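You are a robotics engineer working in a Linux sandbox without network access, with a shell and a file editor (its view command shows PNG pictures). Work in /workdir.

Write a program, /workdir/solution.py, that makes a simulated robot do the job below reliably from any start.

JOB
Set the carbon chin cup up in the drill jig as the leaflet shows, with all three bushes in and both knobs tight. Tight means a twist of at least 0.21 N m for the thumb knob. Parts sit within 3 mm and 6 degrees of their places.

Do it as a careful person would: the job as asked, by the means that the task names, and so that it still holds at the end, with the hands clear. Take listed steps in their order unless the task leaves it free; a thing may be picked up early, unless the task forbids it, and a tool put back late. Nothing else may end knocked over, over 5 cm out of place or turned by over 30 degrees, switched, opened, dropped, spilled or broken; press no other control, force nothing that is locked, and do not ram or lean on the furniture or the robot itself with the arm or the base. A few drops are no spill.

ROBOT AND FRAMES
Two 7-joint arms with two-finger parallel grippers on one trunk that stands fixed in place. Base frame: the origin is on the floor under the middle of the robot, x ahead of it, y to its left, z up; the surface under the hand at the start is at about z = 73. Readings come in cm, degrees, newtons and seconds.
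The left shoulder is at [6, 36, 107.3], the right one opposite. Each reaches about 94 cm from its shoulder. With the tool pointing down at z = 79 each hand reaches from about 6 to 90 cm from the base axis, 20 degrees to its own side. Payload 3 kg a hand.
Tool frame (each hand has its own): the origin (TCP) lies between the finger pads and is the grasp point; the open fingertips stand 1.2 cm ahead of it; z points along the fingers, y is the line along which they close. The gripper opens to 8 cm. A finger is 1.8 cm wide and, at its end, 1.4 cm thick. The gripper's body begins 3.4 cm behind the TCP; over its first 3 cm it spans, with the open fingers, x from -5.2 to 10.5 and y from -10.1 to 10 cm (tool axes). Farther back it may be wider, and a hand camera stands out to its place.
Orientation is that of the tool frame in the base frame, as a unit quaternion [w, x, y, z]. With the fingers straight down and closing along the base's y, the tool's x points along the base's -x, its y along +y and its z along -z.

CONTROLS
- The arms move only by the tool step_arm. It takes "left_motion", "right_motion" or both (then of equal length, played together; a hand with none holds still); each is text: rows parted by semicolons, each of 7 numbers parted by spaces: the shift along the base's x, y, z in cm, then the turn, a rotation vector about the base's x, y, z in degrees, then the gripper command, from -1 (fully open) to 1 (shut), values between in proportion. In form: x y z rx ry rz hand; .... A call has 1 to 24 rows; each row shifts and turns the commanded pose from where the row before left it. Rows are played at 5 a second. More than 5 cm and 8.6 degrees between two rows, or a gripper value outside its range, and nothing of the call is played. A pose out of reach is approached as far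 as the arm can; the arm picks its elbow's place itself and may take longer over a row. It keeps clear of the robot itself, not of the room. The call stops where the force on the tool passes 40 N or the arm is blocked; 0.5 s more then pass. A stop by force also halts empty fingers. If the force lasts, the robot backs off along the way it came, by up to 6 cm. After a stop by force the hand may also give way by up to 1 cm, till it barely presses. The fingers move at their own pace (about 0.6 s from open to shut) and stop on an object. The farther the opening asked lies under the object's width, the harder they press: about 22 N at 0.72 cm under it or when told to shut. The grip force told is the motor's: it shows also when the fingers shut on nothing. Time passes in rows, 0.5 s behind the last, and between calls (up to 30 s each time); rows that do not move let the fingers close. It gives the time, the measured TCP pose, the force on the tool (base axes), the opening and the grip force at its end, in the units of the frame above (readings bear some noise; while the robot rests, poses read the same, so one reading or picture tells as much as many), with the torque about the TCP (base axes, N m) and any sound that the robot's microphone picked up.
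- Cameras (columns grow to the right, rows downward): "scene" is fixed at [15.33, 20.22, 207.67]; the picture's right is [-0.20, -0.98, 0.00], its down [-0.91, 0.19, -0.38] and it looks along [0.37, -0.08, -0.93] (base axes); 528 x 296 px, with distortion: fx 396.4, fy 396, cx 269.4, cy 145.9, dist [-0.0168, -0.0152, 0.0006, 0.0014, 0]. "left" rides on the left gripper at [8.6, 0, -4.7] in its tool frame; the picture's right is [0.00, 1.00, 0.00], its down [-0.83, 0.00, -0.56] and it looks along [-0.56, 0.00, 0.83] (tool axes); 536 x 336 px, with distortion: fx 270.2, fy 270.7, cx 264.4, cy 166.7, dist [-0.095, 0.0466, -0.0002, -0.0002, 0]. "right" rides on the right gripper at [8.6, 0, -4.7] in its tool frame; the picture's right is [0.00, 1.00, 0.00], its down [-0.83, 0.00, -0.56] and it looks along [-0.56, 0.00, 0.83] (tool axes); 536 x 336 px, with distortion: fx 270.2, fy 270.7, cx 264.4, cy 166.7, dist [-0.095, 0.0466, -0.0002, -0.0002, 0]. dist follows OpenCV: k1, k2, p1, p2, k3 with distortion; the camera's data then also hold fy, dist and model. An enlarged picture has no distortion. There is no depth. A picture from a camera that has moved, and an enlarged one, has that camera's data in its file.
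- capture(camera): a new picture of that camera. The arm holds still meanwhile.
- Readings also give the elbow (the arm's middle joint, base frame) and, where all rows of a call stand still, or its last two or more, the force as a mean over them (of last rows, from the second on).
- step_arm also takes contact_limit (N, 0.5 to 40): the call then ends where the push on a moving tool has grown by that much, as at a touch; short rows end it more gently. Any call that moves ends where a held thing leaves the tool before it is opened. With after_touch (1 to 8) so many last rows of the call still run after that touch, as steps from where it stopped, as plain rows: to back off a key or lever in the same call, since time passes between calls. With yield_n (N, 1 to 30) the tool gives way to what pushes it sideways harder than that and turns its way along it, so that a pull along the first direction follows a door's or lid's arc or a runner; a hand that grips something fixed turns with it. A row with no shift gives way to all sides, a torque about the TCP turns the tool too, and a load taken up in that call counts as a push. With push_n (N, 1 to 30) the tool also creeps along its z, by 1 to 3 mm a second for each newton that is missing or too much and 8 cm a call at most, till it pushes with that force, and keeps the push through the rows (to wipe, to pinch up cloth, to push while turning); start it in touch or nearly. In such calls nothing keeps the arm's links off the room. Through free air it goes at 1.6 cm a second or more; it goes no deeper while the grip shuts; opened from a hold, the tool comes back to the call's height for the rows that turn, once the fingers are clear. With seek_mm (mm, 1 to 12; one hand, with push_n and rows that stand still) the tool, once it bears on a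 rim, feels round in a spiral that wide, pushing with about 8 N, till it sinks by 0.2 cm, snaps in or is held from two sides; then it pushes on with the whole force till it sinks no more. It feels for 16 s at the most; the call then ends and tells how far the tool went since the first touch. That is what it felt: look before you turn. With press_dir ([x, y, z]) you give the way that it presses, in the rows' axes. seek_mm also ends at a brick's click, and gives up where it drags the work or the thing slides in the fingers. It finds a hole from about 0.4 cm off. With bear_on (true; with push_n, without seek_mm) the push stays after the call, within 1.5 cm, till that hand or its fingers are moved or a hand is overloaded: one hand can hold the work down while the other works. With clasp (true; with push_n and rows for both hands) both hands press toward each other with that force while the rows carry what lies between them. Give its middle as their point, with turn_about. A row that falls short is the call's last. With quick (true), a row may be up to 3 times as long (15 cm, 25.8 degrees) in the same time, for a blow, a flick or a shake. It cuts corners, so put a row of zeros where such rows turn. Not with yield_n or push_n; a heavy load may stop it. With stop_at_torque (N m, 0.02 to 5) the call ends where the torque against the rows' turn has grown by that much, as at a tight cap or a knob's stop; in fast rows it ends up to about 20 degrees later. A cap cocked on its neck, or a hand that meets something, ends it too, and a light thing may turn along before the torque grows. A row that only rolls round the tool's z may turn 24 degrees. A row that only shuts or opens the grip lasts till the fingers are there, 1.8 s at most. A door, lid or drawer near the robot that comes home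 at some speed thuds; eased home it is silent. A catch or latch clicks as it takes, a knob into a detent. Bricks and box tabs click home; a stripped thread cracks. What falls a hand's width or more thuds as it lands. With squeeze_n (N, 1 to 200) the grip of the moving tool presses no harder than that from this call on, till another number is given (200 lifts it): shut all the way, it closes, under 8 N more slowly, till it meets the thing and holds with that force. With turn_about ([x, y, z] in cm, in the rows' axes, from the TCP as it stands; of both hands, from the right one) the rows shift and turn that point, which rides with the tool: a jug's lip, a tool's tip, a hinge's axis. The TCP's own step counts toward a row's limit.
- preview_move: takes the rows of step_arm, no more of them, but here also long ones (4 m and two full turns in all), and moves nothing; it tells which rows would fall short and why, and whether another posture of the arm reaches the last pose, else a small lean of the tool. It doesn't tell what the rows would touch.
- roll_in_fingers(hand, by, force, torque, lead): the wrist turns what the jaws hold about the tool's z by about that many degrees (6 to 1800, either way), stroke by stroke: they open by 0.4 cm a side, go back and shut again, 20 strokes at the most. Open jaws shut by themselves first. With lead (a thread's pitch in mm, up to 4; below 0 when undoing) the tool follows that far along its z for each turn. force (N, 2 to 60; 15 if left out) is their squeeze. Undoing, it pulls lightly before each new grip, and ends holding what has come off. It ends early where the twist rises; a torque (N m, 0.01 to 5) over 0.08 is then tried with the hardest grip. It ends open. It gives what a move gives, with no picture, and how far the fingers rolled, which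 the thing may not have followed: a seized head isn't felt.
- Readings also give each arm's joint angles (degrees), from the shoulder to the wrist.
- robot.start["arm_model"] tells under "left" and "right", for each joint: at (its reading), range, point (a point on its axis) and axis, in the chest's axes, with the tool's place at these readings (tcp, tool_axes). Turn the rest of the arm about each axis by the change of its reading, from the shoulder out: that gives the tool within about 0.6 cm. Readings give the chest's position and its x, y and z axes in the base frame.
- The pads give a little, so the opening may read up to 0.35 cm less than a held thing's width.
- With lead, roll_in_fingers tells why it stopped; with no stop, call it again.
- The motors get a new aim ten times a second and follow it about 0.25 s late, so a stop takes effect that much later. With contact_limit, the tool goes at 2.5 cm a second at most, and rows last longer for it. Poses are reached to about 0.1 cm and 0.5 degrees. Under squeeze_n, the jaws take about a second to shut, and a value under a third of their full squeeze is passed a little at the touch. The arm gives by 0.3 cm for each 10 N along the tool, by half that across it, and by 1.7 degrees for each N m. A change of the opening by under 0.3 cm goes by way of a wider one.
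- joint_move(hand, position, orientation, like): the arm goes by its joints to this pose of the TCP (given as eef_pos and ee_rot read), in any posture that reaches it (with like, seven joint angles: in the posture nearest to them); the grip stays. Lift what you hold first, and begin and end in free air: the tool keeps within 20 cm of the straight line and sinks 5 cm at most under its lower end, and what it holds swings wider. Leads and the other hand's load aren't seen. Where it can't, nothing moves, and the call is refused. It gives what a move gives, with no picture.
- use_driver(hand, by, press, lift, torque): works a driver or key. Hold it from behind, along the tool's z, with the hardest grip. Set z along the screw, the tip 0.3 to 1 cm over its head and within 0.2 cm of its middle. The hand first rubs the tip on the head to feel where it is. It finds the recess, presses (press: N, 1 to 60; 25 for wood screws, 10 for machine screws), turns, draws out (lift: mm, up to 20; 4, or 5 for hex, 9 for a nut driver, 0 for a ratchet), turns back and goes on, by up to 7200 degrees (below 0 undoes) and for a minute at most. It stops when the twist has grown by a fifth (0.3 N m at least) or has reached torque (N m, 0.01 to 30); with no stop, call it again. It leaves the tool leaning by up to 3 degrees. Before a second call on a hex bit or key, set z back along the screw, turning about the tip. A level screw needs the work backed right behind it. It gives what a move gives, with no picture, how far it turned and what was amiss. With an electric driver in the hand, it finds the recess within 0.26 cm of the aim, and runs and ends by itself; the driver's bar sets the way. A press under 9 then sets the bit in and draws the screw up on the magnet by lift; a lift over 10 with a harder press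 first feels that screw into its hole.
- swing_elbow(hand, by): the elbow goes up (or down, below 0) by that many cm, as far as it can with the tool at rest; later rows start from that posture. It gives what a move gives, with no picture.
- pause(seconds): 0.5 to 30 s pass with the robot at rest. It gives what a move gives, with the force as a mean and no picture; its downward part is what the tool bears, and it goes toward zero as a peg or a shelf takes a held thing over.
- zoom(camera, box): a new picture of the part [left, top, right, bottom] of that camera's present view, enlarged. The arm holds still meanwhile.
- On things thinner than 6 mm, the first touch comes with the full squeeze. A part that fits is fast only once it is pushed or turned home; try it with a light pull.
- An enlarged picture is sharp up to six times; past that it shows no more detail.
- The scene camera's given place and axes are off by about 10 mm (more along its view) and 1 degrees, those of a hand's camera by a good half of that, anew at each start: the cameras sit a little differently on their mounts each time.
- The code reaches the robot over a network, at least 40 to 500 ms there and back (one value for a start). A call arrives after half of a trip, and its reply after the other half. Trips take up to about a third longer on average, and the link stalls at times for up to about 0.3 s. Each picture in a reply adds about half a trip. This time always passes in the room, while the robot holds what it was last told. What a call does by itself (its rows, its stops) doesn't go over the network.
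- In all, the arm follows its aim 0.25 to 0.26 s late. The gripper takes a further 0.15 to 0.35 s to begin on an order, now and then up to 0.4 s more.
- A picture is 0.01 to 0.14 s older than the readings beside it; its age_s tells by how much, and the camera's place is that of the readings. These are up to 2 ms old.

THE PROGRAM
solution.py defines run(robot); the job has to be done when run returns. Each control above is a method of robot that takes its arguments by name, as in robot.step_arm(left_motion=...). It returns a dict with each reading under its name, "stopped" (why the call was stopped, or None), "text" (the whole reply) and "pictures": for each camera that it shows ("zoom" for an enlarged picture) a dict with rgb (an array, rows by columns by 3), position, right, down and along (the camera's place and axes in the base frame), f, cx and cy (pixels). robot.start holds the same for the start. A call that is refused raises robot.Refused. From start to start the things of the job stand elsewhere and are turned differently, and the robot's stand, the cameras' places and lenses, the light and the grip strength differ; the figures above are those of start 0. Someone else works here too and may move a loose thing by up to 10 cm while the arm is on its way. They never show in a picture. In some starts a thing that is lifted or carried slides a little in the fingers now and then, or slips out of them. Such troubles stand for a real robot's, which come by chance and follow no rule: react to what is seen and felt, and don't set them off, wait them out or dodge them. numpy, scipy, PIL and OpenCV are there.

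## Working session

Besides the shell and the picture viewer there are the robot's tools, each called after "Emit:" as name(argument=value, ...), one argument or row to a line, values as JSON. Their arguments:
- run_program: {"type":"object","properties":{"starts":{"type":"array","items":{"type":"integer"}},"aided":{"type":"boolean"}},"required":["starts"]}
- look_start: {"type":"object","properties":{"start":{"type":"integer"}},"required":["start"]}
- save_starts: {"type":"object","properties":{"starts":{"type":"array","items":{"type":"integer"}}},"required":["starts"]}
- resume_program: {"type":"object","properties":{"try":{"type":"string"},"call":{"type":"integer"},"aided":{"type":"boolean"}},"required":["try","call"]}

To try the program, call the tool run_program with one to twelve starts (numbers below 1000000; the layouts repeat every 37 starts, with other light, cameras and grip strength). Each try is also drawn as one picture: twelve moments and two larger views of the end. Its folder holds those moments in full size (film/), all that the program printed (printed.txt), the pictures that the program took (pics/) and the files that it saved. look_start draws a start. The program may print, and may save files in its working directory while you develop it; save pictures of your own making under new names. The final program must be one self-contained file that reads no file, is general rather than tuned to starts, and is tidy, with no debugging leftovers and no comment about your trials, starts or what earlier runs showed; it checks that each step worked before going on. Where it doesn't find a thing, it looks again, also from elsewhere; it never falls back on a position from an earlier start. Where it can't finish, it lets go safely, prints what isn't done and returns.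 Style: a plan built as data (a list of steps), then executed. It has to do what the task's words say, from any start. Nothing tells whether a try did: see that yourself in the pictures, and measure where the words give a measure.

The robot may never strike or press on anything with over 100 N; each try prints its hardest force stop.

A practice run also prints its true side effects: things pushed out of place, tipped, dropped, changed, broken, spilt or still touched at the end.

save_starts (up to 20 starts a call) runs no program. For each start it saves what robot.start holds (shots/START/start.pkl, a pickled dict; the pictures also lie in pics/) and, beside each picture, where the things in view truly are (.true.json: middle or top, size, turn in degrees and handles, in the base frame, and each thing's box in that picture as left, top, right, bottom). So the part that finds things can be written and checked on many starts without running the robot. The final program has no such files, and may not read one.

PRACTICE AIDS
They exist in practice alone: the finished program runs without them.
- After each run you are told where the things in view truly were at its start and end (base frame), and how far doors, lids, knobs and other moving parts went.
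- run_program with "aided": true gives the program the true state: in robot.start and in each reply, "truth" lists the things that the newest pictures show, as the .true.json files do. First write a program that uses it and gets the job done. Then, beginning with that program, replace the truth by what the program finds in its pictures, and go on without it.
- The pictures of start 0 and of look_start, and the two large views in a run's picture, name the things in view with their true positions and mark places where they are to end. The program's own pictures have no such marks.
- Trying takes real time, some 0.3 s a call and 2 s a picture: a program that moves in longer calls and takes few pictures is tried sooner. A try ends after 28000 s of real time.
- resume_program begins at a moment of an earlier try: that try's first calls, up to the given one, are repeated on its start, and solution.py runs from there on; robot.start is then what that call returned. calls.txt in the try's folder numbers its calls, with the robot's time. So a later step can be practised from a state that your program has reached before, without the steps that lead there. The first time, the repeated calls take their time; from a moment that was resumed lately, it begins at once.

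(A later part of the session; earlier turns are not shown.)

```bash
cd /workdir; cat > dev/lg.sh <<'EOF'
#!/bin/bash
# lg.sh dir from to : compact log
awk -v a=$2 -v b=$3 '{t=substr($0,2,7)+0; if (t>=a && t<=b) print}' /workdir/runs/$1/log.txt | sed -E "s/ M=\[[^]]*\]//; s/\{'(left|right)_motion': /{/; s/step_arm //; s/ +/ /g; s/'//g" | grep -v "zoom {" | cut -c1-${4:-210}
EOF
chmod +x dev/lg.sh; dev/lg.sh 011_start1 0 215 | grep -v "> travel" | tail -n +14
```

```text
[ 44.5 # 27] . {16} T([61.08 -8.5 99.05] yaw=48 lean=[-7. 6.]) w=7.99 F=[ 1. 1.3 -0.3] q=[ 17 21 12 101 -8 67 -16] 
[ 48.5 # 30] . {14} T([ 61.21 -20.39 92.74] yaw=78 lean=[23. -5.]) w=7.99 F=[-0.4 0.2 0.3] q=[ -4 14 17 128 33 34 -92] 
[ 52.2 # 33] . {13} T([ 66.3 -12.84 97.88] yaw=103 lean=[-0. -0.]) w=7.99 F=[ 0.8 0.6 -0.1] q=[ 8 22 14 102 -7 56 -78] 
[ 52.2 # 34] > calibrate P([64.41 -4.96 73.01] yaw=88.3 tilt=0) [V, V, V, V, V, V, V, V, V, V] {left: array([[1., 0., 0., 0.],
 [0., 1., 0., 0.],
 [0., 0., 1., 0.],
 [0., 0., 0., 1.]]), right: array([[1., 0., 0., 0.],
 [0., 1., 0., 0.],
 [0., 0., 1., 0.],
 [0., 0., 0., 1.]])}
[ 52.2 # 34] < calibrate [P([64.26 -3.05 74. ] yaw=90.0 tilt=0), [0.77 0.78 0.83 0.81 0.79 0.78 0.83 0.79 0.86 0.82]] cpu=1.3
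[ 59.3 # 36] . {23} T([ 66.16 -3.27 110.26] yaw=10 lean=[ 4. -21.]) w=7.99 F=[-1.2 0.2 0.9] q=[ 23 13 8 103 -12 45 27] 
[ 59.3 # 37] jig P([64.26 -3.05 74. ] yaw=90.0 tilt=0) leaflet [P([87.23 -5.59 72.83] yaw=77.7 tilt=0)] {left: array([ 0.54, -0.05, 0.54, -0.3 , 0.32, -0.37]), right: array([-0.08, 0.11, 0.73, -0.64, 0.25, -0.1
[ 59.3 # 37] PRINT done: finding the jig
[ 59.3 # 37] > seat left dowel pin into the base
[ 59.3 # 37] > loose_part dowel pin P([64.26 3.35 74.7 ] yaw=90.0 tilt=0)
[ 59.3 # 37] > survey False
[ 65.7 # 39] . {22} T([64.19 3.48 97.1 ] yaw=90 lean=[-0. -0.]) w=7.99 F=[-0.3 0.1 -0.1] q=[ 19 34 19 86 -12 62 -49] 
[ 67.9 # 42] . {5} T([64.17 -9.44 96.89] yaw=90 lean=[-0. 0.]) w=7.99 F=[ 0.2 0.8 -1.4] q=[ 8 23 18 104 -8 54 -60] 
[ 70.1 # 45] . {5} T([ 64.45 -22.49 97.02] yaw=90 lean=[ 0. -0.]) w=7.99 F=[ 0.1 0.6 -0.8] q=[ -2 16 16 114 -5 51 -73] 
[ 72.3 # 48] . {5} T([ 64.26 -35.39 97.06] yaw=90 lean=[ 0. -0.]) w=7.99 F=[-0.6 0.4 0.4] q=[-10 13 11 118 -3 50 -87] 
[ 74.4 # 51] . {5} T([ 64.19 -48.37 96.98] yaw=90 lean=[ 0. -0.]) w=7.99 F=[ 0.1 -0.7 -0.3] q=[ -18 14 6 115 -2 50 -100] 
[ 78.8 # 53] . {17} T([ 54.03 -47.18 99.91] yaw=0 lean=[-0. -0.]) w=7.99 F=[-0.2 0.3 -0.2] q=[-16 -4 3 135 0 49 -13] 
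[ 83.1 # 55] . {17} T([64.3 -9.52 97.21] yaw=-90 lean=[0. 0.]) w=7.99 F=[-0.1 1.2 0.1] q=[ 23 43 22 73 -16 68 -44] 
[ 85.3 # 58] . {5} T([64.15 3.46 96.96] yaw=-90 lean=[ 0. -0.]) w=7.99 F=[ 0.2 -0.8 -0.6] q=[ 10 28 23 97 -12 57 -53] 
[ 87.5 # 61] . {5} T([64.15 16.26 97.04] yaw=-90 lean=[ 0. -0.]) w=7.99 F=[ 0.7 0.4 -0.2] q=[ -1 19 21 111 -8 52 -66] 
[ 89.7 # 64] . {5} T([64.46 29.26 96.77] yaw=-90 lean=[-0. -0.]) w=7.99 F=[0. 0.5 1. ] q=[-10 14 17 117 -5 50 -80] 
[ 91.9 # 67] . {5} T([64.18 42.47 97.1 ] yaw=-90 lean=[-0. 0.]) w=7.99 F=[ 0.1 0.1 -0.3] q=[-18 13 13 117 -3 50 -94] 
[ 91.9 # 68] < search [<green form mid=[77.16 32.35 76.11] tilt=0 yaw=171 sc=0.79 err=[-0.04 -0.05 0.01] ttilt=0 tyaw=171.0>] cpu=4.1
[ 91.9 # 68] < search [<red bush mid=[ 71.08 -30.57 75.24] tilt=0 yaw=-0 sc=0.73 err=[-0.02 -0.07 0.04] ttilt=0 tyaw=124.0>, <red bush mid=[ 67.98 -34.86 75.22] tilt=0 yaw=0 sc=0.72 err=[-0.02 -0.06 0.02] ttilt
[ 91.9 # 68] < search [<yellow bush mid=[56.45 -1.67 75.24] tilt=0 yaw=-0 sc=0.56 err=[-0.05 -0.07 0.04] ttilt=0 tyaw=89.0>] cpu=3.4
[ 91.9 # 68] < search [<thumb knob mid=[ 46.91 -36.47 74.06] tilt=0 yaw=-1 sc=0.64 err=[-0.09 -0.07 -0.04] ttilt=0 tyaw=16.0>, <thumb knob mid=[ 56.05 -43.42 74.06] tilt=0 yaw=-6 sc=0.63 err=[-0.05 -0.02 -0.04]
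[ 91.9 # 68] < search [<drill template mid=[ 70.95 -24.26 74.57] tilt=0 yaw=175 sc=0.85 err=[-0.05 -0.06 -0.03] ttilt=0 tyaw=175.0>] cpu=3.5
[ 91.9 # 68] < search [<chin cup mid=[72.85 20.33 75.48] tilt=4 yaw=11 sc=0.60 err=[-0.05 -0.07 -0.02] ttilt=0 tyaw=-168.0>] cpu=4.0
[ 91.9 # 68] < search [<dowel pin mid=[ 53.73 -12.63 75.81] tilt=0 yaw=0 sc=0.60 err=[-0.07 -0.03 0.01] ttilt=0 tyaw=-36.0>, <dowel pin mid=[55.02 1.97 75.78] tilt=0 yaw=0 sc=0.58 err=[-0.08 -0.03 -0.02] ttilt=
[ 91.9 # 68] found <green form mid=[77.16 32.35 76.11] tilt=0 yaw=171 sc=0.79 err=[-0.04 -0.05 0.01] ttilt=0 tyaw=171.0>
[ 91.9 # 68] found <red bush mid=[ 71.08 -30.57 75.24] tilt=0 yaw=-0 sc=0.73 err=[-0.02 -0.07 0.04] ttilt=0 tyaw=124.0>
[ 91.9 # 68] found <red bush mid=[ 67.98 -34.86 75.22] tilt=0 yaw=0 sc=0.72 err=[-0.02 -0.06 0.02] ttilt=0 tyaw=-46.0>
[ 91.9 # 68] found <yellow bush mid=[56.45 -1.67 75.24] tilt=0 yaw=-0 sc=0.56 err=[-0.05 -0.07 0.04] ttilt=0 tyaw=89.0>
[ 91.9 # 68] found <thumb knob mid=[ 46.91 -36.47 74.06] tilt=0 yaw=-1 sc=0.64 err=[-0.09 -0.07 -0.04] ttilt=0 tyaw=16.0>
[ 91.9 # 68] found <thumb knob mid=[ 56.05 -43.42 74.06] tilt=0 yaw=-6 sc=0.63 err=[-0.05 -0.02 -0.04] ttilt=0 tyaw=117.0>
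[ 91.9 # 68] found <drill template mid=[ 70.95 -24.26 74.57] tilt=0 yaw=175 sc=0.85 err=[-0.05 -0.06 -0.03] ttilt=0 tyaw=175.0>
[ 91.9 # 68] found <chin cup mid=[72.85 20.33 75.48] tilt=4 yaw=11 sc=0.60 err=[-0.05 -0.07 -0.02] ttilt=0 tyaw=-168.0>
[ 91.9 # 68] found <dowel pin mid=[ 53.73 -12.63 75.81] tilt=0 yaw=0 sc=0.60 err=[-0.07 -0.03 0.01] ttilt=0 tyaw=-36.0>
[ 91.9 # 68] found <dowel pin mid=[55.02 1.97 75.78] tilt=0 yaw=0 sc=0.58 err=[-0.08 -0.03 -0.02] ttilt=0 tyaw=57.0>
[ 91.9 # 68] < loose_part <dowel pin mid=[55.02 1.97 75.78] tilt=0 yaw=0 sc=0.58 err=[-0.08 -0.03 -0.02] ttilt=0 tyaw=57.0> cpu=43.3
[ 91.9 # 68] > inspect <dowel pin mid=[55.02 1.97 75.78] tilt=0 yaw=0 sc=0.58 err=[-0.08 -0.03 -0.02] ttilt=0 tyaw=57.0> [left, right]
[ 126.2 # 70] . {16} T([53.77 4.42 87.53] yaw=-60 lean=[-1. -1.]) w=7.99 F=[-0.1 0.5 0.8] q=[ 11 22 22 123 -13 36 -18] 
[ 129.4 # 73] . {10} T([56.34 4.5 87.29] yaw=-120 lean=[-1. 1.]) w=7.99 F=[ 0.6 0.2 -0.3] q=[ 0 28 32 117 -20 41 -75] 
[ 129.4 # 74] < search [<dowel pin mid=[55.05 1.98 75.8 ] tilt=0 yaw=-0 sc=0.68 err=[-0.05 -0.02 -0. ] ttilt=0 tyaw=57.0>] cpu=0.9
[ 129.4 # 74] pic 1 inspect
[ 129.4 # 74] < inspect [<dowel pin mid=[55.05 1.98 75.8 ] tilt=0 yaw=-0 sc=0.68 err=[-0.05 -0.02 -0. ] ttilt=0 tyaw=57.0>, [V, V]] cpu=1.3
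[ 129.4 # 75] > pick_up <dowel pin mid=[55.05 1.98 75.8 ] tilt=0 yaw=-0 sc=0.68 err=[-0.05 -0.02 -0. ] ttilt=0 tyaw=57.0> [V, V] <move left cost=0.36 pick=T([55.05 1.98 77.45] yaw=-90 lean=[ 0. -0.]) place=T([6
[ 134.3 # 76] . {9} T([55.15 1.91 83.54] yaw=-90 lean=[-0. -0.]) w=7.99 F=[-0.6 -0.7 0. ] q=[ 11 31 24 116 -21 36 -41] 
[ 136.6 # 78] . {1} T([55.14 1.91 83.54] yaw=-90 lean=[-0. -0.]) w=2.38 F=[ 0.3 -0.1 -0.2] q=[ 11 31 24 116 -21 36 -42] 
[ 138.9 # 79] . {8, contact_limit: 6} T([54.97 2.08 79.49] yaw=-90 lean=[-0. -0.]) w=2.38 F=[ 0.6 -0.6 -0.1] q=[ 13 36 21 116 -24 32 -40] 
[ 139.8 # 80] . {1} T([55.08 1.95 79.5 ] yaw=-90 lean=[0. 0.]) w=2.38 F=[ 0.6 -0.4 0.2] q=[ 13 36 21 115 -24 33 -40] 
[ 140.7 # 81] . {1} T([55. 2.01 79.51] yaw=-90 lean=[0. 0.]) w=2.38 F=[0.1 1.1 0.3] q=[ 13 36 21 115 -24 33 -40] 
[ 141.5 # 82] . {1} T([55.14 2.01 79.61] yaw=-90 lean=[0. 0.]) w=2.38 F=[ 0.3 -0.1 0.2] q=[ 13 36 21 115 -23 34 -39] 
[ 142.4 # 83] . {1} T([55. 1.99 79.63] yaw=-90 lean=[ 1. -0.]) w=2.38 F=[-0.2 0. 0.9] q=[ 13 36 21 115 -24 33 -39] 
[ 144.7 # 84] . {8, contact_limit: 6} T([55.12 1.87 77.4 ] yaw=-90 lean=[ 0. -0.]) w=2.38 F=[-0.3 -0.3 -0.7] q=[ 14 39 20 114 -25 31 -39] 
[ 145.6 # 85] . {1} T([55.1 2.03 77.41] yaw=-90 lean=[ 0. -0.]) w=2.38 F=[0.6 0.4 0.7] q=[ 14 39 20 114 -25 31 -39] 
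[ 146.5 # 86] . {1} T([55.1 2.03 77.41] yaw=-90 lean=[ 0. -0.]) w=2.38 F=[0.1 0.1 0.4] q=[ 14 39 20 114 -25 31 -39] 
[ 147.3 # 87] . {1} T([54.92 2.02 77.49] yaw=-90 lean=[ 0. -0.]) w=2.38 F=[-0.3 0.8 0.8] q=[ 14 38 20 115 -25 31 -39] 
[ 148.2 # 88] . {1} T([55.04 1.94 77.53] yaw=-90 lean=[0. 0.]) w=2.38 F=[-0.1 -0.2 -0.4] q=[ 14 39 20 114 -25 32 -39] 
[ 149.5 # 89] . {1} T([55.06 1.96 77.53] yaw=-90 lean=[ 1. -0.]) w=1.11 F=[-0.5 -0.2 0.3] q=[ 14 39 20 114 -25 32 -38] 
[ 151.0 # 90] . {4} T([55.03 1.93 80.49] yaw=-90 lean=[ 1. -0.]) w=1.11 F=[ 0.5 -0.2 -1. ] q=[ 13 35 22 115 -23 34 -40] 
[ 151.0 # 90] > put_down <move left cost=0.36 pick=T([55.05 1.98 77.45] yaw=-90 lean=[ 0. -0.]) place=T([64.26 3.35 78.15] yaw=-90 lean=[ 0. -0.])> 1.40 6.00
[ 152.9 # 91] . {6} T([64.27 3.36 82.59] yaw=-90 lean=[-0. 0.]) w=1.11 F=[0.4 0.5 0. ] q=[ 9 42 23 99 -22 44 -47] 
[ 152.9 # 91] > station_watcher left dowel pin P([64.27 3.34 79.06] yaw=-89.6 tilt=0)
[ 158.1 # 93] . {21} T([ 64.28 -18.74 95.53] yaw=90 lean=[32. 0.]) w=7.99 F=[-0.4 -0.6 0.2] q=[ -6 18 17 117 37 47 -106] 
[ 158.1 # 93] < station_watcher [left, right] cpu=0.1
[ 158.1 # 93] > measure_load left [left, right]
[ 158.1 # 95] pic 2 load
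[ 158.1 # 95] < measure_load <dowel pin mid=[64.2 3.3 80.91] tilt=2 yaw=-90 sc=0.59 err=[-0.1 -0.1 0.01] ttilt=1 tyaw=58.0> cpu=0.6
[ 161.3 # 96] . {7, contact_limit: 6.0} T([64.37 3.44 79.95] yaw=-90 lean=[1. 0.]) w=1.11 F=[-0.9 -0.1 -0.6] q=[ 10 45 21 97 -24 43 -47] 
[ 162.2 # 97] . {1} T([64.27 3.35 79.91] yaw=-90 lean=[1. 0.]) w=1.11 F=[ 0.3 0.5 -0.4] q=[ 10 45 21 97 -24 43 -46] 
[ 163.1 # 98] . {1} T([64.39 3.25 80. ] yaw=-90 lean=[2. 1.]) w=1.11 F=[-0.1 0.1 0.6] q=[ 11 45 21 96 -23 44 -46] 
[ 164.0 # 99] . {1} T([64.35 3.42 80.01] yaw=-90 lean=[1. 0.]) w=1.11 F=[-0.3 -0.2 0.5] q=[ 10 45 21 97 -24 43 -47] 
[ 164.9 # 100] . {1} T([64.31 3.24 79.98] yaw=-90 lean=[2. 0.]) w=1.11 F=[-1. -0.6 -1.1] q=[ 11 45 21 96 -24 44 -46] 
[ 168.2 # 101] . {13, contact_limit: 6.0} T([64.33 3.35 78.22] yaw=-90 lean=[1. 0.]) w=1.11 F=[-3.2 -0.7 2. ] q=[ 11 47 20 96 -24 42 -46] 
[ 168.2 # 101] > measure_load left [left, right]
[ 168.2 # 103] pic 3 load
[ 168.2 # 103] < measure_load <dowel pin mid=[64.27 3.35 76.56] tilt=2 yaw=-90 sc=0.61 err=[-0.03 -0.05 0.06] ttilt=1 tyaw=58.0> cpu=0.3
[ 168.2 # 103] > let_go left
[ 170.3 # 104] . {1} T([64.35 3.36 78.07] yaw=-90 lean=[1. 0.]) w=2.10 F=[-0.3 0.2 0.1] q=[ 11 47 20 96 -24 42 -46] 
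[ 172.6 # 105] . {8} T([64.29 3.41 84.55] yaw=-90 lean=[1. 0.]) w=2.10 F=[ 0.1 -0.2 -0.2] q=[ 9 40 23 98 -22 47 -48] 
[ 174.3 # 106] . {1} T([64.33 3.38 84.59] yaw=-90 lean=[1. 0.]) w=7.97 F=[-1. 0.1 0.3] q=[ 9 40 23 98 -22 47 -48] 
[ 174.3 # 108] pic 4 put
[ 174.3 # 108] < put_down <dowel pin mid=[64.26 3.4 76.55] tilt=1 yaw=-90 sc=0.00 err=[-0.04 0. 0.05] ttilt=0 tyaw=58.0> cpu=1.6
[ 174.3 # 108] ! seat: the dowel pin does not sit in its place
[ 174.3 # 108] PRINT left dowel pin into the base: the dowel pin does not sit in its place
[ 174.3 # 108] > recover the dowel pin does not sit in its place
[ 174.3 # 108] > seat left dowel pin into the base
[ 174.3 # 108] > loose_part dowel pin P([64.26 3.35 74.7 ] yaw=90.0 tilt=0)
[ 174.3 # 108] < loose_part <dowel pin mid=[ 53.73 -12.63 75.81] tilt=0 yaw=0 sc=0.60 err=[-0.07 -0.03 0.01] ttilt=0 tyaw=-36.0> cpu=0.0
[ 174.3 # 108] > inspect <dowel pin mid=[ 53.73 -12.63 75.81] tilt=0 yaw=0 sc=0.60 err=[-0.07 -0.03 0.01] ttilt=0 tyaw=-36.0> [left, right]
[ 180.7 # 109] . {21} T([ 54.03 -47.17 100.21] yaw=0 lean=[-0. -0.]) w=7.99 F=[-0.1 -0.5 -0.1] q=[-14 -4 2 135 0 50 -13] 
[ 183.6 # 111] . {9} T([52.9 -9.91 87.34] yaw=-75 lean=[-2. -1.]) w=7.97 F=[ 0.3 -0.4 0.4] q=[ 22 35 24 104 -18 44 -20] 
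[ 186.8 # 114] . {10} T([ 55.85 -10.45 87.53] yaw=-135 lean=[-1. 1.]) w=7.97 F=[-0.1 -0.4 0. ] q=[ 14 42 34 95 -27 52 -77] 
[ 186.8 # 115] < search [<dowel pin mid=[ 53.77 -12.59 75.83] tilt=0 yaw=0 sc=0.69 err=[-0.03 0.01 0.03] ttilt=0 tyaw=-36.0>] cpu=0.9
[ 186.8 # 115] pic 5 inspect
[ 186.8 # 115] < inspect [<dowel pin mid=[ 53.77 -12.59 75.83] tilt=0 yaw=0 sc=0.69 err=[-0.03 0.01 0.03] ttilt=0 tyaw=-36.0>, [V, V]] cpu=1.2
[ 186.8 # 116] > pick_up <dowel pin mid=[ 53.77 -12.59 75.83] tilt=0 yaw=0 sc=0.69 err=[-0.03 0.01 0.03] ttilt=0 tyaw=-36.0> [V, V] <move left cost=0.22 pick=T([ 53.77 -12.59 77.23] yaw=-120 lean=[ 0. -0.]) pla
[ 191.0 # 117] . {8} T([ 53.9 -12.56 83.16] yaw=-120 lean=[-0. -0.]) w=7.97 F=[0.2 0.3 0.4] q=[ 21 45 29 94 -28 47 -58] 
[ 193.2 # 119] . {1} T([ 53.9 -12.55 83.17] yaw=-120 lean=[-0. -0.]) w=2.40 F=[-0.1 0.7 0. ] q=[ 21 45 29 94 -28 47 -58] 
[ 195.5 # 120] . {8, contact_limit: 6} T([ 53.7 -12.53 79.32] yaw=-120 lean=[-0. -0.]) w=2.40 F=[-0.2 -1. 0. ] q=[ 22 49 27 94 -30 44 -57] 
[ 196.4 # 121] . {1} T([ 53.72 -12.56 79.36] yaw=-120 lean=[0. 0.]) w=2.40 F=[-0.6 0.5 0.4] q=[ 22 49 27 93 -29 45 -58] 
[ 197.3 # 122] . {1} T([ 53.69 -12.57 79.35] yaw=-120 lean=[ 1. -0.]) w=2.40 F=[ 0.4 -0.3 -0.6] q=[ 22 49 27 93 -30 45 -57] 
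[ 198.2 # 123] . {1} T([ 53.84 -12.57 79.35] yaw=-120 lean=[-0. -0.]) w=2.40 F=[ 0.7 0.4 -0.7] q=[ 22 49 27 94 -30 44 -58] 
[ 199.1 # 124] . {1} T([ 53.84 -12.55 79.34] yaw=-120 lean=[-0. -0.]) w=2.40 F=[0.3 0.9 0.4] q=[ 22 49 27 94 -30 44 -58] 
[ 201.2 # 125] . {7, contact_limit: 6} T([ 53.76 -12.73 77.25] yaw=-120 lean=[ 0. -0.]) w=2.40 F=[-0.5 0.1 0.6] q=[ 23 52 26 92 -30 44 -57] 
[ 202.0 # 126] . {1} T([ 53.69 -12.65 77.27] yaw=-120 lean=[ 0. -0.]) w=2.40 F=[-0.8 -0.4 -0.6] q=[ 23 52 26 92 -30 44 -57] 
[ 202.9 # 127] . {1} T([ 53.77 -12.58 77.15] yaw=-120 lean=[-0. 0.]) w=2.40 F=[-0.1 -0.1 0.7] q=[ 23 52 26 92 -30 43 -57] 
[ 203.8 # 128] . {1} T([ 53.82 -12.53 77.19] yaw=-120 lean=[ 0. -0.]) w=2.40 F=[ 0.4 -0.6 0.1] q=[ 23 52 26 93 -31 43 -57] 
[ 204.7 # 129] . {1} T([ 53.72 -12.61 77.36] yaw=-120 lean=[ 0. -0.]) w=2.40 F=[-0.2 0.3 -0.3] q=[ 23 51 26 93 -30 43 -57] 
[ 206.0 # 130] . {1} T([ 53.73 -12.61 77.37] yaw=-120 lean=[ 0. -0.]) w=1.14 F=[-0.2 0.2 -0.5] q=[ 23 51 26 93 -30 43 -57] 
[ 207.5 # 131] . {4} T([ 53.72 -12.58 80.27] yaw=-120 lean=[0. 0.]) w=1.14 F=[ 0.6 0.4 -0.4] q=[ 22 48 27 94 -29 46 -58] 
[ 207.5 # 131] > put_down <move left cost=0.22 pick=T([ 53.77 -12.59 77.23] yaw=-120 lean=[ 0. -0.]) place=T([64.26 3.35 77.9 ] yaw=-90 lean=[ 0. -0.])> 1.40 6.00
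[ 210.6 # 132] . {12} T([64.26 3.34 82.54] yaw=-90 lean=[-0. -0.]) w=1.14 F=[ 0.2 0.2 -0.1] q=[ 10 42 22 99 -21 43 -48] 
[ 210.6 # 132] > station_watcher left dowel pin P([64.28 3.38 79.21] yaw=-90.3 tilt=0)
```

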